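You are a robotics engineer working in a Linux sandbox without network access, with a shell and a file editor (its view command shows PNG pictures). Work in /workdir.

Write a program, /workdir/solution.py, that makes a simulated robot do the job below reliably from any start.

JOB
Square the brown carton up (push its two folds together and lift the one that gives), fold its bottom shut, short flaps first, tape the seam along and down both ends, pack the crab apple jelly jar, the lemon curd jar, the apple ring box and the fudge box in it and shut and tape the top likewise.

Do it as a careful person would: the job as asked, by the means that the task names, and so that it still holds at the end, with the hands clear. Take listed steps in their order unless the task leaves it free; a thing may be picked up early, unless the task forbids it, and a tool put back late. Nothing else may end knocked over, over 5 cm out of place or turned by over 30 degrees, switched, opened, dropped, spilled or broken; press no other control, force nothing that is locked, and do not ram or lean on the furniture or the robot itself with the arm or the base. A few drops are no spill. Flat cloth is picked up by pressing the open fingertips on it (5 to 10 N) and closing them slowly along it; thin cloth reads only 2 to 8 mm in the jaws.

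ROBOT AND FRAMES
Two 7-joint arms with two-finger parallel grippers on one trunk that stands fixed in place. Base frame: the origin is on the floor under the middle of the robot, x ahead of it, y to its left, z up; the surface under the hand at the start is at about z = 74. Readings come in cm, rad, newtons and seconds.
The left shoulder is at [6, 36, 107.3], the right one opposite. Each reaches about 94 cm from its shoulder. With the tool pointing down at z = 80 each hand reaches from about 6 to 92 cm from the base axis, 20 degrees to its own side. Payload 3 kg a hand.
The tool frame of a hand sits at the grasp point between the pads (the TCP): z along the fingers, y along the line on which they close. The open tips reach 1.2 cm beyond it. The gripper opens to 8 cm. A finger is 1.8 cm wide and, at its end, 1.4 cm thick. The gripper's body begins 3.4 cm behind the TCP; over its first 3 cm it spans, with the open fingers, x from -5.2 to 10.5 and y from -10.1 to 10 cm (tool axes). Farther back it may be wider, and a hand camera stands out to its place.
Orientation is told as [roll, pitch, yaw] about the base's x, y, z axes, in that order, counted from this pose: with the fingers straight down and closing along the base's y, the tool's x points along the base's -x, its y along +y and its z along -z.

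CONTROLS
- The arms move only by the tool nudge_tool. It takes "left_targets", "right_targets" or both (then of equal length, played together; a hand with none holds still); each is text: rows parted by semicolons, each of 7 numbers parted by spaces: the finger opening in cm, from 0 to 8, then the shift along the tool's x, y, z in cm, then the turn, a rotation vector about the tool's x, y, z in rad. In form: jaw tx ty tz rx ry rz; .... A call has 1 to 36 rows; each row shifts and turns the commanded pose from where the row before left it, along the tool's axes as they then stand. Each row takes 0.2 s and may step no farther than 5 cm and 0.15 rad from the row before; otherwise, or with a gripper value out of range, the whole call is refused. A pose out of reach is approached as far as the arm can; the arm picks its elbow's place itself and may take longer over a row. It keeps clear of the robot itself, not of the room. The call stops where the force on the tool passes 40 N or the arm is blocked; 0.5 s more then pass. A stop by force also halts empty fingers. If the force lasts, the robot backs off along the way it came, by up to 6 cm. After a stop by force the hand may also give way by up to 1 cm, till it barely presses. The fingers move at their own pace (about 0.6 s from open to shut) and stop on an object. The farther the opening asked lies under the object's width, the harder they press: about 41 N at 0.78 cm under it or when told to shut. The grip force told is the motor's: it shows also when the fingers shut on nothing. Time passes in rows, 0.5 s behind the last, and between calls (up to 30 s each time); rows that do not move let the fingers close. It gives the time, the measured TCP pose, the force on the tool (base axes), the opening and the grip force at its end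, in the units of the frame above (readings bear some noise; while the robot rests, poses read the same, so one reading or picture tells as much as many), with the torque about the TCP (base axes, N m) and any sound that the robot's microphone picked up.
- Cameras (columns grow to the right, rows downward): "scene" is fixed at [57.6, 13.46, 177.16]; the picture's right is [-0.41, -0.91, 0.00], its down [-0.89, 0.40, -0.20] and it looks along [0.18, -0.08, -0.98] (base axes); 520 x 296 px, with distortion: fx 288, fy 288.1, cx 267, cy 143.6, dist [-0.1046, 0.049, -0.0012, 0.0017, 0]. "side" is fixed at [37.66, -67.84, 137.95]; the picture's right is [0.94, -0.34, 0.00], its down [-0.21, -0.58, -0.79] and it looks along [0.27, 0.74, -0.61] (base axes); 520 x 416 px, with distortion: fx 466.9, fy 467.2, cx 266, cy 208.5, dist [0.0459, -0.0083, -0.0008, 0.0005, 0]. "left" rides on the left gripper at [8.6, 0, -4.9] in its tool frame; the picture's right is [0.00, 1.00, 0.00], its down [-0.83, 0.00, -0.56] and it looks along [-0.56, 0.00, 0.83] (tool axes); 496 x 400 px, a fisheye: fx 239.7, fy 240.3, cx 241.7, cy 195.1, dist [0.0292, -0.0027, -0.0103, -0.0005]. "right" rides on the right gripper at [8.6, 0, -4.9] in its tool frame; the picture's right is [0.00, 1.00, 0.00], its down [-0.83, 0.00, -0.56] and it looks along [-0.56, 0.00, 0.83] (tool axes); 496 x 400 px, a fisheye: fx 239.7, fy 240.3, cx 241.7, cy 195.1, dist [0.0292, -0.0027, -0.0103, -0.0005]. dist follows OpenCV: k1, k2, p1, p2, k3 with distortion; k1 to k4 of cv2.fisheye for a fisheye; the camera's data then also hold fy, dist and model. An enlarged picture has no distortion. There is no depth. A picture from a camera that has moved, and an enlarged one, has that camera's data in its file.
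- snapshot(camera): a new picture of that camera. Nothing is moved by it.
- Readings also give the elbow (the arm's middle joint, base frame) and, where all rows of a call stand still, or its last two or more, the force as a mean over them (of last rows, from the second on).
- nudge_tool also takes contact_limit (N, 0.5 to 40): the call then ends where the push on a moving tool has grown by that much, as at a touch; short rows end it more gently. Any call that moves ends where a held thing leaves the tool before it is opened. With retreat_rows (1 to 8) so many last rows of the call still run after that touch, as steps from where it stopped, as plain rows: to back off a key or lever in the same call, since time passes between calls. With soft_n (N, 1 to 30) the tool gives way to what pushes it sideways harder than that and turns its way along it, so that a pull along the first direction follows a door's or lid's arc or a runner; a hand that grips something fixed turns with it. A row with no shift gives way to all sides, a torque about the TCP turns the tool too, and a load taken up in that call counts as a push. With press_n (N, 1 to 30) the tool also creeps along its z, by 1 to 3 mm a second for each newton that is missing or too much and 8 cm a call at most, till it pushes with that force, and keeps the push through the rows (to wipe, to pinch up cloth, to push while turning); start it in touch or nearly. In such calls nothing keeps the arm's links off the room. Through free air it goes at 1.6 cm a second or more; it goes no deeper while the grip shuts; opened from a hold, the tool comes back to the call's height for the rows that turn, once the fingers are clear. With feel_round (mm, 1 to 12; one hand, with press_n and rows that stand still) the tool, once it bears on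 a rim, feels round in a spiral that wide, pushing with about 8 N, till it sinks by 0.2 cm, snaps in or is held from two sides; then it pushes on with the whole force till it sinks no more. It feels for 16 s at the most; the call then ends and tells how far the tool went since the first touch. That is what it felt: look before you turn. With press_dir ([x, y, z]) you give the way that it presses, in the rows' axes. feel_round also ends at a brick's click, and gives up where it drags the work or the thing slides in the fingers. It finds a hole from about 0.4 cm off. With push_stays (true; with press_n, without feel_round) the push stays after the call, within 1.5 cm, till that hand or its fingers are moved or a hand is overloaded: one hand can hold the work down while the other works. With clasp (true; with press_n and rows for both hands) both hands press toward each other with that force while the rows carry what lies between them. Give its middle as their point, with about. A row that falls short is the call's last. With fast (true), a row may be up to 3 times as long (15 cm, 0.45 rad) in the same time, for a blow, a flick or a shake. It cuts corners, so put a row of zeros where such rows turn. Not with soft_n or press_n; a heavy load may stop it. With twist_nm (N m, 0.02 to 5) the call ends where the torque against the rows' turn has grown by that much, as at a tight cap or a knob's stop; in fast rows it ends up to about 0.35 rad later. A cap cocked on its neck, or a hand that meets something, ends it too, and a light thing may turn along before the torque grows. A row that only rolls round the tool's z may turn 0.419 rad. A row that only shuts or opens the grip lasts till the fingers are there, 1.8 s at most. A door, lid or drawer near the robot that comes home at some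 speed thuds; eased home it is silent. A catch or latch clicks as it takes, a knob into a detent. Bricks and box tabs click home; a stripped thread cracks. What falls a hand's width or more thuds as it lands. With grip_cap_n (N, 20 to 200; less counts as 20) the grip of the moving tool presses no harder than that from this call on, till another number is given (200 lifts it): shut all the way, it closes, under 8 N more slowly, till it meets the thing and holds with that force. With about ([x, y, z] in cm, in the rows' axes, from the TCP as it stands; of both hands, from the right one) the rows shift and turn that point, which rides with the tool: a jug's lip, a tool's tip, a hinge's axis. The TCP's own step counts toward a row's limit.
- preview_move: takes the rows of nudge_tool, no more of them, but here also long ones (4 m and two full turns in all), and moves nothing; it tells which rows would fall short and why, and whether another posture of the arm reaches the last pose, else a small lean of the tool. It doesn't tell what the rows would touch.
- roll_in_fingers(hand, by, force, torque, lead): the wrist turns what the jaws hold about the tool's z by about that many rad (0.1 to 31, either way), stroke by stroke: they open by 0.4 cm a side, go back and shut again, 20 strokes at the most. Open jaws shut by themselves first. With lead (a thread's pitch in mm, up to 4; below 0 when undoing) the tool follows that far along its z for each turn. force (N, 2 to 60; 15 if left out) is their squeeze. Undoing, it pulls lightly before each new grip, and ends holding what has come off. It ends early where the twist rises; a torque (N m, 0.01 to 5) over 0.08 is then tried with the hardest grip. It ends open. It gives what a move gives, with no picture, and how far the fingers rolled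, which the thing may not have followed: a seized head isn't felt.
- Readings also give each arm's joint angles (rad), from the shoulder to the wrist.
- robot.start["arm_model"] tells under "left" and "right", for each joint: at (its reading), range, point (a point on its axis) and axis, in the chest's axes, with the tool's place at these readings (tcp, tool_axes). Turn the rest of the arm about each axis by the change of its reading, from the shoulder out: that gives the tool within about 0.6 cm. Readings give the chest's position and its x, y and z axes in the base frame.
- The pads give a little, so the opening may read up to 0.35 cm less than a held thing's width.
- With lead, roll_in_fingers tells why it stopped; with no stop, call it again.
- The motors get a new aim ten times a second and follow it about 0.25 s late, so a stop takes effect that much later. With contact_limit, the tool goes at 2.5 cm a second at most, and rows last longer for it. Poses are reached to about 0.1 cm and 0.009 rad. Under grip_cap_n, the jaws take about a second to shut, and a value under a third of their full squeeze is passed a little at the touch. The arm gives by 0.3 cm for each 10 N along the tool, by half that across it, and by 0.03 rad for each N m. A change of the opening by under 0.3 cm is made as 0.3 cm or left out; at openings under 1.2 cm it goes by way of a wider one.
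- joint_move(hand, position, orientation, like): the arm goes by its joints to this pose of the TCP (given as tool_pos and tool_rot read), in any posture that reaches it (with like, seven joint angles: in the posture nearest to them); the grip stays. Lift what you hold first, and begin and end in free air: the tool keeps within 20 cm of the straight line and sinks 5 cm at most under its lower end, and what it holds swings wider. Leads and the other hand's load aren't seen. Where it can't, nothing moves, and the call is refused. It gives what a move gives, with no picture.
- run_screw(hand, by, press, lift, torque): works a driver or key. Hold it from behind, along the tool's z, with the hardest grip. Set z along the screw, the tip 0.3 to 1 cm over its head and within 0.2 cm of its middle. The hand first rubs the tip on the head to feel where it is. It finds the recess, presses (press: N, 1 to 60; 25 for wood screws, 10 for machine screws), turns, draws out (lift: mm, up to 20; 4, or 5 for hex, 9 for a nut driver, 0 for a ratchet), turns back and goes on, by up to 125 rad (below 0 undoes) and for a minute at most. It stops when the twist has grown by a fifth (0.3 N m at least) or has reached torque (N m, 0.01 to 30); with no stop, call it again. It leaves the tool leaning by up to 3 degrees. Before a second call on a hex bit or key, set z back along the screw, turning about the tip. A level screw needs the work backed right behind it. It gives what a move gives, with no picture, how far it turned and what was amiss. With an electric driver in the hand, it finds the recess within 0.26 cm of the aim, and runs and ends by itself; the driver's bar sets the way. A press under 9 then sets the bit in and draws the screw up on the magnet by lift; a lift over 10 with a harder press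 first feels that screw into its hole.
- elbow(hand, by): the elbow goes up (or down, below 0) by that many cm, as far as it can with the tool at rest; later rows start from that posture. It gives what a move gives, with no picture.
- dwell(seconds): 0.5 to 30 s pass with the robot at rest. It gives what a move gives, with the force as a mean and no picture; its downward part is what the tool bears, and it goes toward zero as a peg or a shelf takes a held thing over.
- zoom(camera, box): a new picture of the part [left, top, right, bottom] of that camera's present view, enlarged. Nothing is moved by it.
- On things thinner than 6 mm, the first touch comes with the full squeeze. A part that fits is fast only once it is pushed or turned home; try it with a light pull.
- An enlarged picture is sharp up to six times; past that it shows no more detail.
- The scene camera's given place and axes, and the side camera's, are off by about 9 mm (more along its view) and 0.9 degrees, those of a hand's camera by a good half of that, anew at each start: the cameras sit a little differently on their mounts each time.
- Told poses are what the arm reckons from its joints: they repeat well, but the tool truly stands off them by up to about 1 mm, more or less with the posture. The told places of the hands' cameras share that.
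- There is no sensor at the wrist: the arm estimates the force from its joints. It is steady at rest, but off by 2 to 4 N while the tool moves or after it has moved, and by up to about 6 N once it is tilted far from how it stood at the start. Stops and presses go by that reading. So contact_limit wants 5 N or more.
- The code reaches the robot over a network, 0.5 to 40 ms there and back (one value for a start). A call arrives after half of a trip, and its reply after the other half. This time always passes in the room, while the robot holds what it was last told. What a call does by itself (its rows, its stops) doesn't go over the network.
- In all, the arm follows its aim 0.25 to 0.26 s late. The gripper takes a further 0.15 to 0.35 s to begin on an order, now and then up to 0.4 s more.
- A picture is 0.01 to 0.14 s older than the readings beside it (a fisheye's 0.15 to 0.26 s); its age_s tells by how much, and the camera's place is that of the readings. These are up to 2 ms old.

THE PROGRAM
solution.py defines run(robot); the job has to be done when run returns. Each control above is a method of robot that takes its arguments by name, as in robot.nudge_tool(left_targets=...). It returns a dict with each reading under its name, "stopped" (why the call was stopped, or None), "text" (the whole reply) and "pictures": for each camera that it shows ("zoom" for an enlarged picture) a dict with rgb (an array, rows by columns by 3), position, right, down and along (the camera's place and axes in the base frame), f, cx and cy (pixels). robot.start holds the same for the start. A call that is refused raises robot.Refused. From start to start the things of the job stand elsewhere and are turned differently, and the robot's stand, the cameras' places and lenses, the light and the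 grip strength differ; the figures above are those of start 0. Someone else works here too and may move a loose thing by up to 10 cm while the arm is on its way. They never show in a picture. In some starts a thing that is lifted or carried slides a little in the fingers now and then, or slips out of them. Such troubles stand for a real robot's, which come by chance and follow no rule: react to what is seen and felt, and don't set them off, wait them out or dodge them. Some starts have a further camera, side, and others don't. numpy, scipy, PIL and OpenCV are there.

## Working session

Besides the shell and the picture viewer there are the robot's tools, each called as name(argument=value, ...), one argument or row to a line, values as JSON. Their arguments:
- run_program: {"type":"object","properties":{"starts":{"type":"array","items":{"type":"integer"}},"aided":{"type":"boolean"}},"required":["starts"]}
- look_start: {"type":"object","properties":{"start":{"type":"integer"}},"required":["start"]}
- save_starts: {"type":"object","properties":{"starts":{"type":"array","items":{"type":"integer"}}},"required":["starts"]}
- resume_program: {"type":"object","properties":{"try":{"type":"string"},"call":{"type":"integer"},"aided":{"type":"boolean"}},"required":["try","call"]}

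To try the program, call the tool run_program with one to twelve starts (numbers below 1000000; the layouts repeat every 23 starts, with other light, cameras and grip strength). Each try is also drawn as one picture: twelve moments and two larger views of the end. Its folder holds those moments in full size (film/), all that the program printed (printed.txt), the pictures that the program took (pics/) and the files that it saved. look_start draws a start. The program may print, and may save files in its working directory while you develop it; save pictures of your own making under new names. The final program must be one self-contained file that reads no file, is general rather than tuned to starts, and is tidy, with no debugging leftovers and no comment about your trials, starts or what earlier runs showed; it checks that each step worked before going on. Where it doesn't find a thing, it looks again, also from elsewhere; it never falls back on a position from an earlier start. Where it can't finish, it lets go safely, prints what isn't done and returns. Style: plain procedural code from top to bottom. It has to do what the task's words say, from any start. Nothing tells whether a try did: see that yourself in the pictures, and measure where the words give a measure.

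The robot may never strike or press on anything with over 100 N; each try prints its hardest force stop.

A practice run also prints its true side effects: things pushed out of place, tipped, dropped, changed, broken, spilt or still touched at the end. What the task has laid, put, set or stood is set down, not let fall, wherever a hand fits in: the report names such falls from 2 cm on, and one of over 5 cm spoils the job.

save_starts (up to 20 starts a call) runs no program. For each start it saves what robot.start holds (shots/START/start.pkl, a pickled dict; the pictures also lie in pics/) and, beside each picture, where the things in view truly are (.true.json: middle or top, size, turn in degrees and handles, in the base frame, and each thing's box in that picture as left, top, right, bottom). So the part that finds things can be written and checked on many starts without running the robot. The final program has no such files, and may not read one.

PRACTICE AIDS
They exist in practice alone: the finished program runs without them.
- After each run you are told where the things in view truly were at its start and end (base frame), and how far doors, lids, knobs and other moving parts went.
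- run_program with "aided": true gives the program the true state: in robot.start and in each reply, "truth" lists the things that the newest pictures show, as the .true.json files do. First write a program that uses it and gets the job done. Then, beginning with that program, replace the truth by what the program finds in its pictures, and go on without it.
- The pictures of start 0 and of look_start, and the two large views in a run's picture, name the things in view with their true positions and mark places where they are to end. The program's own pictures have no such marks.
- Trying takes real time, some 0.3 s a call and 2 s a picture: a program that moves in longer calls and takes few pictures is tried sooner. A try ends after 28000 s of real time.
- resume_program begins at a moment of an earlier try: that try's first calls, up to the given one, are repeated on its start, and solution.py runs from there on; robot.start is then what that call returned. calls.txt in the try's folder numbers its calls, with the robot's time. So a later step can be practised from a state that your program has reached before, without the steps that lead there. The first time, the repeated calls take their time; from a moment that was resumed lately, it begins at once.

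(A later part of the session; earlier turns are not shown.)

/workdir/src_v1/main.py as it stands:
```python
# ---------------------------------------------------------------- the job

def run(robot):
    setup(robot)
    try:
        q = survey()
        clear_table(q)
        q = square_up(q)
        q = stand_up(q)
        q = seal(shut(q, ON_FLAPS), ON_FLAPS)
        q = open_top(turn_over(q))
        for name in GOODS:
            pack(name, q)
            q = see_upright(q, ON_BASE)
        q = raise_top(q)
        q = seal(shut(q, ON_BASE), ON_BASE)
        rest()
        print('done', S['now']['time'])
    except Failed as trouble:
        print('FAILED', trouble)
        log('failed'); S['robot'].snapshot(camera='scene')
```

```bash
cd /workdir; sed -n 1,340p src/c_steps.py
```

```text
# ---------------------------------------------------------------- looking at the carton

def eyes(place, top):
    """Both cameras on a carton, so that between them they see both ends and both sides."""
    target, height = at(place, 0, 0, top / 2), 26 + 0.6 * top
    return {h: within_reach(h, *view_pose(at(place, 0, 0, height) + away, target))
            for h, away in (('left', 28 * heading(np.interp(place[2], [45, 80], [72, 88]))), ('right', 26 * heading(-126)))}


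def see(*guesses):
    """Look at the carton. Each guess is its numbers and how it stands; the one that fits best is given, fitted."""
    for higher in tries('the carton is not to be made out'):
        if higher:
            views = look_round(3 * higher)
            middle = densest(views, [coloured(v, 'brown') & over_table(v, 6) for v in views], 6, 16)[0]
            fits = [(*find_carton(views, [*middle, q[2] + turn, *q[3:]], hinge), hinge) for q, hinge in guesses for turn in (0, -45, 45)]
            q, _, hinge = max(fits, key=lambda fit: fit[1])
            guesses = [(q, hinge), *guesses]
        top = max(hinge + FLAP * cos(min(np.abs(q[4:]))) if hinge else 1 + SHORT * sin(q[3]) for q, hinge in guesses)
        travel(eyes(guesses[0][0], top), top + 7)
        S['views'] = look()
        q, merit, hinge = max(((*find_carton(S['views'], *guess), guess[1]) for guess in guesses), key=lambda fit: fit[1])
        if merit > 0.33:
            return q, hinge


def see_again(hinge, *guesses):
    return see(*[(guess, hinge) for guess in guesses])[0]


def with_flaps(q, shorts=None, longs=None):
    q = np.array([*q, 0, 0, 0, 0, 0][:8], float)
    if shorts is not None:
        q[[4, 6]] = shorts
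    if longs is not None:
        q[[5, 7]] = longs
    return q


def near(place, goal, distance, turn):
    return math.dist(place[:2], goal[:2]) < distance and abs(place[2] - goal[2]) < turn


def station(name):
    """Where the carton is worked on: within reach of both arms and well on the table."""
    return np.array([np.clip(S['table'][0] + 9.5, 67.5, 69), *{'flat': (-19, 90), 'roll': (-11, 90), 'work': (-1, 40)}[name]])


# ---------------------------------------------------------------- the goods

def survey():
    """Find the table and all that is on it. Gives the flat carton."""
    for higher in tries('the flat carton is not to be found'):
        views = look_round(3 * higher)
        find_table(views)
        flat, merit = calibrate(views)
        if merit > 0.3:
            find_table(views)
            for name in (GUN, *GOODS):
                locate(name, views)
            return flat


def leaning(yaw, lean):
    return rot(heading(yaw - 90), lean) @ down(yaw)


def lean_of(r):
    return round(math.degrees(math.acos(min(1.0, -r[2, 2]))))


def room_for(name, p, r, across):
    """How far the fingers round a good, and the hand's low parts, stay from the gun and the other goods; 3 cm is plenty."""
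    solids = lying_gun(S['at'][GUN]) + [good_model(S['at'][other], S['size'][other])[0] for other in GOODS if other != name]
    outlines = [cv2.convexHull(np.float32(solid.reshape(-1, 3)[:, :2])) for solid in solids]
    points = p + np.vstack([UNDERSIDE, [[0, across / 2 + 2, TIP], [0, -across / 2 - 2, TIP]]]) @ r.T
    return min(3.0, *(-cv2.pointPolygonTest(outline, (x, y), True) for outline in outlines for x, y, z in points if z < TABLE + 6.6))


def best_grip(name, depth):
    """The hand's pose on a good's top edge, and the width between its fingers.

    A good that is far off is taken by its near end with a leaning hand. The fingers may stand askew to it, since it turns as they shut."""
    hand, where, (length, width, height) = GOODS[name]['hand'], S['at'][name], S['size'][name]
    out = bearing(at(where, 0, 0, 0) - shoulder(hand))
    turn = wrap(where[2] - out, 180)
    if length == width:
        ways = [(out + turn, 0, width, 0, abs(turn + 15 * SIDE[hand]) / 100) for turn in range(-90, 91, 10)]
    else:
        ways = [(out + turn, -np.sign(turn) * skew, width, length / 2 - 1.4, skew / 20) for skew in (0, 10, 20, 30)]
        ways.append((out + wrap(turn + 90, 180), 0, length, width / 2 - 1.4, 3 + 1 / (8 - length)))
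    grips = []
    for (yaw, skew, across, back, risk), lean in itertools.product(ways, range(0, 43, 6)):
        r = leaning(yaw + skew, lean)
        p = at([*where[:2], yaw], -back * min(lean / 18, 1), 0, height - (1.8 if length > width == height else depth))
        if (p + UNDERSIDE @ r.T)[:, 2].min() > TABLE + 1.6:
            grips.append((room_for(name, p, r, across) - risk - lean / 30 - 6 * max(0.0, stretch(hand, p, r) - 1), p, r, across))
    return max(grips, key=lambda grip: grip[0])[1:]


def pick(name, depth):
    """Look at a good from close by and take it."""
    hand = GOODS[name]['hand']
    for _ in tries('the %s is not where it was seen' % name, 6):
        if name in S['fallen']:
            if math.dist(S['at'][name][:2], locate(name, look_at(hand, S['at'][name], 27))[:2]) < 12:
                S['fallen'].remove(name)
            continue
        p, r, across = best_grip(name, depth)
        travel({hand: (p + 8 * UP, r)}, 21, jaw=8 if lean_of(r) else min(8.0, across + 2.5))
        locate(name, look(hand))
        p, r, across = best_grip(name, depth)
        if math.dist(p + 8 * UP, pose(hand)[0]) < 2.5:
            break
    go(hand, (p + 4 * UP, r), jaw=8 if lean_of(r) else min(8.0, across + 2.5))
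    S['fallen'].add(name)
    approach({hand: [(p, r)]})
    go(hand, jaw=0, grip_cap_n=20)
    log('shut on %s %s lean %.0f yaw %.0f' % (name, across, lean_of(r), bearing(r[:, 1]) - 90))
    if abs(gap(hand) - across) > 0.8:
        go(hand, jaw=8)
        raise Failed('the %s is not between the fingers' % name)
    S['put_back'][hand] = p, r
    go(hand, (p + 3 * UP, r), step=1.5)
    log('picked ' + name)
    return p, r


def carry(name, spot, yaws, height, floor=0.0, lowest=0.0):
    """Set a good down on a spot, with the hand at one of the yaws. It comes over at a height, and the TCP goes no lower than lowest."""
    def above(z):
        return at([*spot, yaw], -back, 0, z), leaning(yaw, lean_of(r))

    hand = GOODS[name]['hand']
    p, r = pick(name, np.clip(floor + S['size'][name][2] - lowest, 0, 0.7))
    grip, back, across = floor + p[2] - TABLE, math.dist(p[:2], S['at'][name][:2]), gap(hand)
    yaw = max(yaws, key=lambda y: room_for(name, at([*spot, y], -back, 0, grip), leaning(y, lean_of(r)), across) - abs(y) / 100)
    end = max(grip + 0.1, lowest)
    travel({hand: above(grip + height)}, grip + height, step=3)
    approach({hand: [above(end + 2.5)]}, step=1.5)
    go(hand, above(end), step=0.5, contact_limit=14)
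    log('put %s %s %s' % (name, S['now']['stopped'], np.round(pose(hand)[0] - above(grip)[0], 2)))
    if not holds(hand) or pose(hand)[0][2] > TABLE + end + 1.8:
        raise Failed('the %s did not come down where it should' % name)
    go(hand, jaw=min(8.0, across + 1.1))
    go(hand, above(end + 4), above(grip + height + 2), step=2)
    S['at'][name] = np.array([*spot, yaw])
    S['fallen'].remove(name)


def put_back(hand, height=26):
    """Set what a hand holds down where it was taken from."""
    if holds(hand):
        p, r = S['put_back'][hand]
        travel({hand: (p + 7 * UP, r)}, height)
        go(hand, (p + 2.5 * UP, r), step=1.5)
        go(hand, (p, r), step=0.5, contact_limit=10)
        go(hand, jaw=min(8.0, gap(hand) + 3.5))
        go(hand, (p + 14 * UP, r))


def zone(place, half_length, half_width, shift=0.0):
    return [at(place, shift + a * half_length, b * half_width, 0)[:2] for a in (1, -1) for b in (1, -1)]


def park(name, others, *zones):
    """See that a good stands within easy reach, and clear of the work, the gun, the other goods and the zones."""
    hand, free = GOODS[name]['hand'], np.ones(GRID.shape[:2], np.uint8)
    for corners in (*zones, zone(station('roll'), 33, 12), zone(S['at'][GUN], 6, 10.5, 2), *(zone(S['at'][n], 6.5, 6.5) for n in others)):
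        cv2.fillConvexPoly(free, cv2.convexHull(np.int32(np.rint(corners - GRID[0, 0, :2])[:, ::-1])), 0)
    room = np.minimum(cv2.distanceTransform(free, cv2.DIST_L2, 5) - 4.5,
                      EASY_REACH - 1 - np.linalg.norm((GRID - shoulder(hand))[..., :2], axis=2))
    way = np.linalg.norm(GRID[..., :2] - S['at'][name][:2], axis=2)
    if room.flat[way.argmin()] < 0:
        merit = np.minimum(np.minimum(room, S['room'] - 6), 1.5) - way / 100 - 9 * (GRID[..., 1] * SIDE[hand] < 0)
        spot = GRID.reshape(-1, 3)[merit.argmax(), :2]
        print('park', name, np.array(spot), merit.max().round(1))
        for _ in tries('the %s cannot be moved out of the way' % name, 5):
            if attempt(carry, name, spot, range(-60, 61, 20), 8):
                return
            put_back(hand)


def clear_table(flat):
    """Move those goods aside that stand where the carton or the hands will be."""
    names = sorted(GOODS, key=lambda name: S['at'][name][0])
    for n, name in enumerate(names):
        park(name, names[:n], zone(flat, 19, 13) + zone(station('flat'), 19, 13))


def pack(name, q):
    """The hand is longer than the carton leaves room for, so it goes down only until its body is at the end wall's top."""
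    hand = GOODS[name]['hand']
    for _ in tries('the %s does not get into the carton' % name, 5):
        rest()
        if math.dist(S['at'][name][:2], shoulder(hand)[:2]) > EASY_REACH + 1.5:
            park(name, [other for other in GOODS if other != name])
        spot, yaw = at(q, *GOODS[name]['spot'], 0), q[2] - 90 * SIDE[hand]
        if not attempt(carry, name, spot[:2], [yaw], 15, 2 * CARD, ON_BASE - STEP - BODY):
            put_back(hand)
        travel({hand: (spot + 25 * UP, down(yaw))}, 25)
        views = look(hand)
        q = see_again(ON_BASE, q)
        if is_packed(name, views, q):
            return q


# ---------------------------------------------------------------- squaring and moving the carton

def drag(place, goal, top, half):
    """Slide the shut or flat carton to another place with the fingertips of both hands on its top."""
    def hands(side, q):
        lean = 20 if side < 0 and half < 12 else 0
        r = rot(heading(q[2] + 90), -lean) @ down(q[2] + 90 + side * 90)
        return at(q[:3], side * half, 0, top + FINGER * sin(lean) + q[3]) - TIP * r[:, 2], r

    place = place[:3]
    travel({h: hands(SIDE[h], [*place, 2.0]) for h in HANDS}, top + 12, jaw=7)
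    both(hands, [[*place, 0.3], [*place, -0.25]], step=0.6)
    log('pressing')
    both(hands, [[*(place + (goal - place) * t), -0.25] for t in np.linspace(0, 1, 9)], step=1.2, turn=0.06)
    both(hands, [[*goal, 1.0], [*goal, 6.0]], step=2)


def carry_by_flap(place, goal, hinge):
    """Slide the open carton to another place by one of its upright long flaps."""
    def hold(q, z):
        return at(q, 0, -SHORT / 2 - CARD / 2, hinge + FLAP + z), down(q[2])

    place = place[:3]
    rest()
    travel({'right': hold(place, 3)}, hinge + FLAP + 5, jaw=4)
    approach({'right': [hold(place, -1.5)]})
    go('right', jaw=0, grip_cap_n=20)
    go('right', *[hold(place + (goal - place) * t, -1.3) for t in np.linspace(0, 1, 7)], step=1.0, turn=0.06)
    go('right', hold(goal, -1.5))
    go('right', jaw=4)
    go('right', hold(goal, 5))


def open_up(q):
    """The left fingers stop the fold that stays down; the right ones push the other fold in and carry it up and over."""
    along = heading(q[2])
    low_fold = at(q, LONG / 2 + SHORT / 2 * cos(q[3]), 0, 0)

    def stop(angle, push, lift=0.0):
        lean = np.interp(angle, [30, 65], [0, 20])
        z = 0.3 + 2 * FINGER * sin(lean)
        heights, behind = np.array([z, z + 5.5 * cos(lean) + 4.32 * sin(lean)]), np.array([0, 4.32 * cos(lean) - 5.5 * sin(lean)])
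        wall = min(0, *(((heights - CARD) * cos(angle) - CARD) / sin(angle) - behind)) if angle > 45 else 0
        r = rot(np.cross(along, UP), -lean) @ down(q[2] - 180)
        return low_fold - (wall + push) * along + (z + lift) * UP - r @ [-FINGER, 0, TIP], r

    def lift_fold(angle, push, bear=0.0, lift=0.0):
        wall = UP * sin(angle) - along * cos(angle)
        fold = low_fold + 0.37 * UP - LONG * along + SHORT * wall
        r = down(q[2])
        return fold + push * unit(low_fold + CARD * UP - fold) - bear * wall + lift * UP - r @ [-FINGER, 0, TIP], r

    def hands(side, angle):
        push = np.interp(angle, [8, 20, 34], [1.5, 0.7, 0.2])
        return stop(angle, push) if side > 0 else lift_fold(angle, push, np.interp(angle, [30, 70, 80, 92], [0, 0.2, 0.2, 0.55]))

    start = q[3]
    travel({'left': stop(start, -1.5, 1.2), 'right': lift_fold(start, -1.5, lift=1.5)}, 10 + SHORT * sin(start), jaw=6)
    follow({'left': [stop(start, -1.5), hands(1, start)], 'right': [lift_fold(start, -1.5), hands(-1, start)]}, step=0.3)
    log('preloaded')
    both(hands, [*np.arange(start + 2, 91, 2), 92], step=1.0)
    log('opened')
    go('left', shifted('left', 2 * along), step=0.5)
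    go('left', shifted('left', along + 8 * UP), shifted('left', 14 * along + 20 * UP))
    go('right', *[lift_fold(angle, 0.2, 0.5) for angle in range(94, 135, 2)], step=1.0)
    log('over')
    wait(4)
    go('right', *[lift_fold(angle, 0.2, np.interp(angle, [90, 120], [0, 0.4])) for angle in range(132, 89, -2)], step=1.0)
    go('right', shifted('right', 2 * UP), step=0.5)
    go('right', shifted('right', 5 * UP))


def square_up(q):
    q = see_again(LYING, q)
    for _ in tries('the carton does not open', 5):
        if q[3] < 20 and not near(q, station('flat'), 3, 6):
            attempt(drag, q, station('flat'), 0.95, 14)
            q = see_again(LYING, [*station('flat'), FLAT], q)
        else:
            attempt(open_up, q)
            q = see_again(LYING, [*at(q, SHORT / 2 * cos(q[3]), 0, 0)[:2], q[2], 88], q)
            if abs(q[3] - 90) < 9:
                return q


def clasp_pose(place, side, height, roll, apart):
    """Fingertips toward an end wall; the hand is rolled about the carton's length and its wrist is kept off the table."""
    along, lean = heading(place[2]), -12 * cos(roll)
    r = rot(along, roll) @ frame(-side * along, np.cross(-side * along, UP)) @ rot([0, 1, 0], lean)
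    return at(place, side * (LONG / 2 + CARD + apart + FINGER * abs(sin(lean))), 0, height) - TIP * r[:, 2], r


def roll_over(place, goal, first, last, start, end):
    """Clasp the end walls at a height, roll the hands from first to last, and set the carton down with the clasp at the end height."""
    def hands(side, q):
        return clasp_pose(q[0], side, *q[1:])

    place, free, squeeze = place[:3], 19.0, -0.7
    rest(swing=0.1)
    travel({h: hands(SIDE[h], (place, free, -90, 4)) for h in HANDS}, 30, jaw=5)
    both(hands, [(place, free, roll, 4) for roll in np.linspace(-90, first, 4)])
    approach({h: [hands(SIDE[h], (place, start + 1, first, 3)), hands(SIDE[h], (place, start, first, 1))] for h in HANDS})
    both(hands, [(place, start, first, squeeze)], step=0.4)
    log('clasped')
    if (force('left') - force('right')) @ heading(place[2]) < 12:
        raise Failed('the carton is not between the hands')
    both(hands, [(place, 16.5, first, squeeze)], step=1.5)
    both(hands, [(place + (goal - place) * t, 16.5, first + (last - first) * t, squeeze) for t in np.linspace(0, 1, 37)[1:]], turn=0.1)
    log('rolled')
    both(hands, [(goal, end + 1, last, squeeze)], step=1.5)
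    both(hands, [(goal, end, last, squeeze), (goal, end, last, 0.6)], step=0.35)
    both(hands, [(goal, end + 0.5, last, 3), (goal, free, last, 4)] + [(goal, free, roll, 4) for roll in np.linspace(last, -90, 5)])


def bring_to_work(q, hinge):
    for _ in tries('the carton cannot be moved to where it is worked on'):
        attempt(carry_by_flap, q, station('work'), hinge)
        q = see_again(hinge, [*station('work'), *q[3:]], q)
        if near(q, station('work'), 2, 7):
            return q


def stand_up(q):
    """Stand the carton on its top flaps, so that its bottom is up."""
    for _ in tries('the carton cannot be stood up'):
        attempt(roll_over, q, station('roll') + [2, 0, 0], -30, 60, 10.0, ON_FLAPS - WALL / 2)
        q, hinge = see((with_flaps(station('roll')), ON_FLAPS), (q, LYING))
        if hinge == ON_FLAPS:
            return bring_to_work(q, hinge)


def turn_over(q):
    for _ in tries('the carton cannot be turned over', 5):
```

```bash
cd /workdir; sed -n 340,666p src/c_steps.py; cat src/main.py
```

```text
    for _ in tries('the carton cannot be turned over', 5):
        if not near(q, station('roll'), 3, 10):
            attempt(drag, q, station('roll'), ON_FLAPS + 0.45, 9)
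            q = see_again(ON_FLAPS, [*station('roll'), *q[3:]], q)
        else:
            attempt(roll_over, q, station('roll'), -160, 20, 10.2, 7.3)
            q, hinge = see((with_flaps(station('roll')), ON_BASE), (q, ON_FLAPS))
            if hinge == ON_BASE:
                return bring_to_work(q, hinge)


# ---------------------------------------------------------------- the flaps

def short_flap_pose(place, hinge, side, angle, radius, off=0.0):
    """The outside of one open finger on a short flap, so far from its hinge; the hand stays between the long flaps."""
    end = [*place[:2], place[2] + 90 - side * 90]
    r = rot(heading(end[2]), -25) @ down(end[2] + 95 + side * 5)
    a = LONG / 2 - radius * sin(angle) + (CARD + off) * cos(angle)
    z = hinge - STEP + radius * cos(angle) + (CARD + off) * sin(angle)
    return at(end, a, -2.0, z) - r @ [-FINGER, np.interp(angle, [90, 100], [5.4, 4.0]), TIP], r


def fold_shorts(q, hinge, most):
    def hands(side, angle):
        return short_flap_pose(q, hinge, side, angle, np.interp(angle, [60, 100], [6.0, 4.3]))

    start = min(q[4], q[6])
    rest()
    travel({h: short_flap_pose(q, hinge, SIDE[h], start, 6.0, 2.0) for h in HANDS}, hinge + FLAP + 5, jaw=8)
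    both(hands, np.linspace(start, most, 30), step=0.7)
    wait(12)
    log('shorts down')
    both(hands, np.arange(most, 50, -8), step=1.0)
    follow({h: [shifted(h, 2 * SIDE[h] * heading(q[2]) + 3 * UP), shifted(h, 3 * SIDE[h] * heading(q[2]) + 9 * UP)] for h in HANDS})


def long_flap_tool(place, side, lean):
    return rot(heading(place[2]), -side * lean) @ down(place[2] - side * 90)


def on_long_edge(place, hinge, side, angle, off, along):
    """The ends of the leaning fingers on a long flap's free edge, which folds it without tipping the carton."""
    r = long_flap_tool(place, side, np.interp(angle, [10, 40], [25, 35]))
    edge = at(place, along, side * (SHORT / 2 - FLAP * sin(angle) + CARD * cos(angle)), hinge + FLAP * cos(angle) + CARD * sin(angle))
    return edge + 0.2 * r[:, 0] - (TIP + off) * r[:, 2], r


def on_long_face(place, hinge, side, angle, radius, off, along, lean=35):
    r = long_flap_tool(place, side, lean)
    normal = side * heading(place[2] + 90) * cos(angle) + UP * sin(angle)
    spot = at(place, along, side * (SHORT / 2 - radius * sin(angle)), hinge + radius * cos(angle))
    return spot + (CARD + off + FINGER * abs(r[:, 0] @ normal)) * normal - TIP * r[:, 2], r


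def fold_long(hand, q, hinge):
    side = SIDE[hand]
    start, along = min(q[6 - side], 40), 2.0 if side > 0 else 0.0
    travel({hand: on_long_edge(q, hinge, side, start, 2.0, along)}, hinge + FLAP + 5, jaw=4)
    go(hand, *[on_long_edge(q, hinge, side, angle, -0.1, along) for angle in np.arange(start, 43, 2)],
       *[on_long_face(q, hinge, side, angle, np.interp(angle, [50, 90], [6.3, 4.2]), np.interp(angle, [60, 90], [0, -0.55]), along)
         for angle in range(50, 91, 4)], step=0.6)


def fold_longs(q, hinge):
    """One hand holds both short flaps down until the first long flap lies on them."""
    def hold(z):
        r = rot(heading(q[2]), 12) @ down(q[2] + 90)
        return at(q, 0, -3.1, hinge + z + FINGER * sin(12)) - TIP * r[:, 2], r

    rest()
    travel({'right': hold(5.5)}, hinge + FLAP + 5, jaw=8)
    go('right', hold(-0.15), step=0.6)
    log('held')
    fold_long('left', q, hinge)
    log('left long')
    go('right', hold(2), hold(9), step=1.5)
    fold_long('right', q, hinge)
    wait(10)
    log('right long')
    follow({h: [shifted(h, 7 * UP)] for h in HANDS}, step=1.0)


def shut(q, hinge):
    """Fold the upper flaps in, the short ones first. They spring back part of the way until they are taped."""
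    for _ in tries('the flaps do not stay folded', 6):
        if min(q[4], q[6]) < 45:
            attempt(fold_shorts, q, hinge, 120 if hinge == ON_FLAPS else 108)
            q = see_again(hinge, with_flaps(q, shorts=60), q)
        else:
            attempt(fold_longs, q, hinge)
            q = see_again(hinge, with_flaps(q, 88, 45), q)
            if min(q[5], q[7]) > 28 and min(q[4], q[6]) > 78:
                return q


def flap_root(place, hinge, long, side):
    """The middle of a flap's hinge, and the yaw in which the flap opens."""
    yaw = place[2] + (90 if long else 0) + (0 if side > 0 else 180)
    return at([*place[:2], yaw], (SHORT if long else LONG) / 2, 0, hinge if long else hinge - STEP), yaw


def inside_flap(place, long, side, angle, off=0.0):
    """A fingertip on the inner face of a flap that is opened outward by an angle."""
    root, yaw = flap_root(place, ON_BASE, long, side)
    out = heading(yaw)
    r = rot(np.cross(UP, out), np.interp(angle, [10, 70], [20, 0] if long else [0, -15] if side > 0 else [20, -15])) @ down(yaw + 180)
    normal = UP * sin(angle) - out * cos(angle)
    return root + 5.5 * (out * sin(angle) + UP * cos(angle)) + (off + FINGER * abs(r[:, 0] @ normal)) * normal - TIP * r[:, 2], r


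def splay(q, long):
    def hands(side, angle):
        return inside_flap(q, long, side, angle)

    travel({h: inside_flap(q, long, SIDE[h], 0, 1.2) for h in HANDS}, ON_BASE + FLAP + 4, jaw=4)
    both(hands, np.arange(0, 126, 5), step=0.8)
    wait(3)
    both(hands, np.arange(125, 50, -10), step=1.2)
    follow({h: [shifted(h, 7 * UP)] for h in HANDS})


def outside_flap(place, long, side, angle, off=0.0):
    """The side of the shut fingers against the edge of a flap that hangs outward, or their tip on its outer face."""
    root, yaw = flap_root(place, ON_BASE, long, side)
    out, along = heading(yaw), heading(yaw + 90)
    lean = np.interp(angle, [-35, 25], [0, 35 if long else 12])
    swing = np.interp(angle, [-50, -10], [15, 0]) * np.sign(along @ (root - shoulder('left' if side > 0 else 'right')))
    r = rot(along, lean) @ rot(out, swing) @ down(yaw + 180)
    radial, normal = UP * cos(angle) - out * sin(angle), UP * sin(angle) + out * cos(angle)
    sunk = r[:, 2] if angle + lean < 0 else -radial
    return root + FLAP * radial + CARD * normal + 1.7 * sunk + (FINGER + off) * r[:, 0] - TIP * r[:, 2], r


def raise_flaps(q, long):
    def hands(side, angle):
        return outside_flap(q, long, side, angle)

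    start, most = min(q[4 + long], q[6 + long]), 14 if long else 12
    travel({h: outside_flap(q, long, SIDE[h], start, 1.2) for h in HANDS}, ON_BASE + FLAP + 4, jaw=0)
    both(hands, np.linspace(start, most, 21), step=0.8)
    both(hands, np.linspace(most, -25, 5), step=1.2)
    follow({h: [shifted(h, 5 * UP)] for h in HANDS})


def open_top(q):
    """Bend the top flaps far out, since the hands are wider than the carton."""
    for _ in tries('the top flaps do not stay open'):
        for long in (0, 1):
            if max(q[4 + long], q[6 + long]) > -55:
                attempt(splay, q, long)
        q = see_again(ON_BASE, with_flaps(q, -71, -71), q)
        if max(q[4:]) < -55:
            return q


def raise_top(q):
    for _ in tries('the top flaps do not stay up'):
        for long in (0, 1):
            if min(q[4 + long], q[6 + long]) < -22:
                attempt(raise_flaps, q, long)
        q = see_again(ON_BASE, with_flaps(q, -11, -11), q)
        if min(q[4:]) > -22:
            return q


# ---------------------------------------------------------------- the tape

GUN_IN_HAND = np.array([[cos(GUN_TILT), 0, sin(GUN_TILT)], [0, -1, 0], [sin(GUN_TILT), 0, -cos(GUN_TILT)]])
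EDGE = 1.1                  # the carton's top edges are as good as rounded by so much
STRAIGHT, BOW = LONG / 2 + CARD - EDGE, (ROLLER + EDGE) * math.pi / 2     # the roller's way to an edge, and round it
TAIL = 5.3                  # how far the tape goes down the ends
GAP_PER_TWIST = 0.035       # each degree by which the handle twists in the grip parts the fingers by so much

# The handle's lean along that way. The roller is drawn over the near edge and led over the far one: pushed end-on, it jams.
LEANS = ((-14.5, -12.5, -11.2, -9.75, 2.5, 8.3, 10.6, 12.0, 13.4), (-16, -8, 12, 38, 38, -20, -20, 20, 58))
PUSHES = ((2.5, 6.0, 9.6, 10.4, 12.6, 13.6), (11, 9, 9, 4, 4, 16))


def gun_grip(place, lift):
    return at(place, GRIP_AT[0], 0, GUN_AXIS + GRIP_AT[2] + lift), rot(UP, place[2]) @ GUN_IN_HAND.T


def see_gun():
    """Look at the gun from close by."""
    for _ in tries('the tape gun is not where it was seen', 5):
        travel({'left': gun_grip(S['at'][GUN], 20)}, 26, jaw=6)
        place = locate(GUN, look('left'))
        if math.dist(gun_grip(place, 20)[0], pose('left')[0]) < 3:
            return place


def take_gun(place):
    """Grip the handle. The gun's home is where it is first taken, whether or not it slips out later."""
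    go('left', gun_grip(place, 6))
    approach({'left': [gun_grip(place, 0)]})
    go('left', jaw=0, grip_cap_n=200)
    if abs(gap('left') - HANDLE) > 0.25:
        go('left', jaw=6)
        raise Failed('the handle is not between the fingers')
    S['put_back']['left'] = gun_grip(S.setdefault('gun home', place), 0)
    S['roller'], S['gun gap'] = ROLLER_AT - GRIP_AT, gap('left')


def return_gun(hinge):
    for _ in tries('the tape gun cannot be put back', 6):
        if holds('left') and attempt(put_back, 'left', hinge + 12):
            S['at'][GUN] = S['gun home']
        rest('right')
        if not holds('left'):
            place = see_gun()
            if near(place, S.get('gun home', place), 2.5, 12):
                return S.pop('gun home', None)
            attempt(take_gun, place)


def gun_pose(place, roller, lean, push):
    """The hand's pose with the roller at a point and the handle leaning ahead, set off so that the roller pushes with a force."""
    ahead = heading(place[2])
    x, y = -UP * cos(lean) - ahead * sin(lean), UP * sin(lean) - ahead * cos(lean)
    gun = np.column_stack([x, y, np.cross(x, y)])
    arm, r = gun @ S['roller'], gun @ GUN_IN_HAND.T
    give = 0.025 * push + 0.015 * r[:, 2] * (r[:, 2] @ push) + 0.0003 * np.cross(np.cross(arm, push), arm)
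    return roller - arm + give, r


def on_seam(place, hinge, s, push, off=0.0, lean=None):
    """The gun with its roller s cm along the seam from the middle, round the edges and down the ends."""
    bend = np.clip((abs(s) - STRAIGHT) / BOW, 0, 1) * 90
    normal = np.sign(s) * heading(place[2]) * sin(bend) + UP * cos(bend)
    inside = at(place, np.clip(s, -STRAIGHT, STRAIGHT), 0, hinge + CARD - 0.05 - EDGE - max(0.0, abs(s) - STRAIGHT - BOW))
    return gun_pose(place, inside + (EDGE + ROLLER + off) * normal, lean or np.interp(s, *LEANS), -push * normal)


def touch_down(q, hinge, s, lean):
    """Lower the roller until it bears on the flaps, which tells how far it stands out of the hand."""
    go('left', on_seam(q, hinge, s, 0, 1.0, lean), step=1.0)
    bear_down('left', [on_seam(q, hinge, s, 0, off, lean) for off in np.arange(0.2, -1.5, -0.2)], 6)
    p, r = pose('left')
    roller = p + r @ GUN_IN_HAND @ S['roller']
    S['roller'] = S['roller'] + [(roller[2] - (TABLE + hinge + CARD - 0.05 + ROLLER)) / cos(lean), 0, 0]
    log('touch %s' % S['roller'])


def hold_down(q, hinge):
    """The right hand holds both long flaps down at the near end."""
    def holder(z):
        r = rot(heading(q[2] + 90), -20) @ down(q[2])
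        return at(q, -8.5, 0, hinge + z) - r @ [FINGER, 0, TIP], r

    travel({'right': holder(8)}, hinge + FLAP + 4, jaw=8)
    go('right', holder(1.5), step=0.6)
    go('right', jaw=4.5)
    go('right', holder(0.05), step=0.5)
    log('holder')


def tack(q, hinge):
    """A short piece of tape in the far half keeps the long flaps down, which frees the hand that holds them."""
    touch_down(q, hinge, 3, 20)
    go('left', *[on_seam(q, hinge, s, 12, lean=np.interp(s, [3, 5], [20, 35])) for s in np.arange(3.5, 7.6, 0.5)], turn=0.05)
    log('tack')
    go('left', shifted('left', 13 * UP), step=1.5)
    go('right', shifted('right', 2 * UP), shifted('right', 8 * UP), step=2)
    log('let go')


def lay_strip(q, hinge):
    """One strip up the near end, along the seam and down the far end, while the other hand steadies the carton."""
    def steady(off):
        return on_long_face(q, hinge, -1, 90, 1.8, off, -2.0, lean=38)

    def roll(first, last):
        way = np.linspace(first, last, round((last - first) * 2.5) + 1)[1:]
        S['heard'] = ''
        go('left', *[on_seam(q, hinge, s, np.interp(s, *PUSHES)) for s in way], turn=0.05)
        return 'snap' not in S['heard']

    end = STRAIGHT + BOW - EDGE + TAIL
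    travel({'right': steady(2)}, hinge + 8, jaw=8)
    bear_down('right', [steady(off) for off in np.arange(-0.4, -1.5, -0.2)], 9)
    log('steady')
    go('left', *[on_seam(q, hinge, s, 0, off, LEANS[1][0]) for s, off in ((-9, 5), (-12, 3), (-end, 2))], step=3, turn=0.1)
    go('left', on_seam(q, hinge, -end, 11), step=0.4)
    glog('near wall', q, hinge)
    roll(-end, 1.2 - end)
    whole = roll(1.2 - end, 12.0)
    glog('corner', q, hinge)
    twist = np.clip((gap('left') - S['gun gap']) / GAP_PER_TWIST, 0, 5)
    S['roller'] = rot(UP, -twist) @ S['roller']
    whole &= roll(12.0, end - 2.2)
    roll(end - 2.2, end)
    glog('far %.1f' % twist, q, hinge)
    go('left', on_seam(q, hinge, end, 6, lean=40), turn=0.04)
    glog('cut', q, hinge)
    S['whole'] = whole
    go('left', shifted('left', 3 * heading(q[2])), shifted('left', 3 * heading(q[2]) + 20 * UP), step=2)
    go('right', steady(5), step=2)


def tape(q, hinge):
    rest('left', swing=0.1)
    rest('right')
    take_gun(see_gun())
    loose = min(q[5], q[7]) < 86
    if loose:
        hold_down(q, hinge)
    go('left', shifted('left', 3 * UP), step=1.0)
    travel({'left': on_seam(q, hinge, 3, 0, 4, 20)}, hinge + 12, step=3.5, turn=0.12)
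    if loose:
        tack(q, hinge)
    lay_strip(q, hinge)


def seal(q, hinge):
    S['whole'] = False
    for _ in tries('the tape does not run along the seam and down both ends', 6):
        if not near(q, station('work'), 2.5, 8):
            attempt(drag, q, station('work'), hinge + 0.45, 9)
            q = see_again(hinge, [*station('work'), *q[3:]], q)
        attempt(tape, q, hinge)
        return_gun(hinge)
        rest('left')
        q = see_again(hinge, with_flaps(q, 90, 90), q)
        if S['whole'] and min(q[4:]) > 80 and is_taped(S['views'], q, hinge):
            return q
        if min(q[5], q[7]) < 28:
            q = shut(q, hinge)


# ---------------------------------------------------------------- the job

def run(robot):
    setup(robot)
    to_do = ['square the carton up', 'fold its bottom shut', 'tape its bottom', *('pack the ' + name for name in GOODS),
             'fold its top shut', 'tape its top']
    try:
        q = survey()
        clear_table(q)
        q = square_up(q)
        to_do.pop(0)
        q = shut(stand_up(q), ON_FLAPS)
        to_do.pop(0)
        q = seal(q, ON_FLAPS)
        to_do.pop(0)
        q = open_top(turn_over(q))
        for name in GOODS:
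            q = pack(name, q)
            to_do.pop(0)
        q = shut(raise_top(q), ON_BASE)
        to_do.pop(0)
        seal(q, ON_BASE)
        to_do.pop(0)
    except Failed as trouble:
        print('Stopped: %s.' % trouble)
        back_off()
        for hand in HANDS:
            attempt(put_back, hand)
    attempt(rest)
    print('Not done: %s.' % ', '.join(to_do) if to_do else 'The carton is packed and taped.')
```

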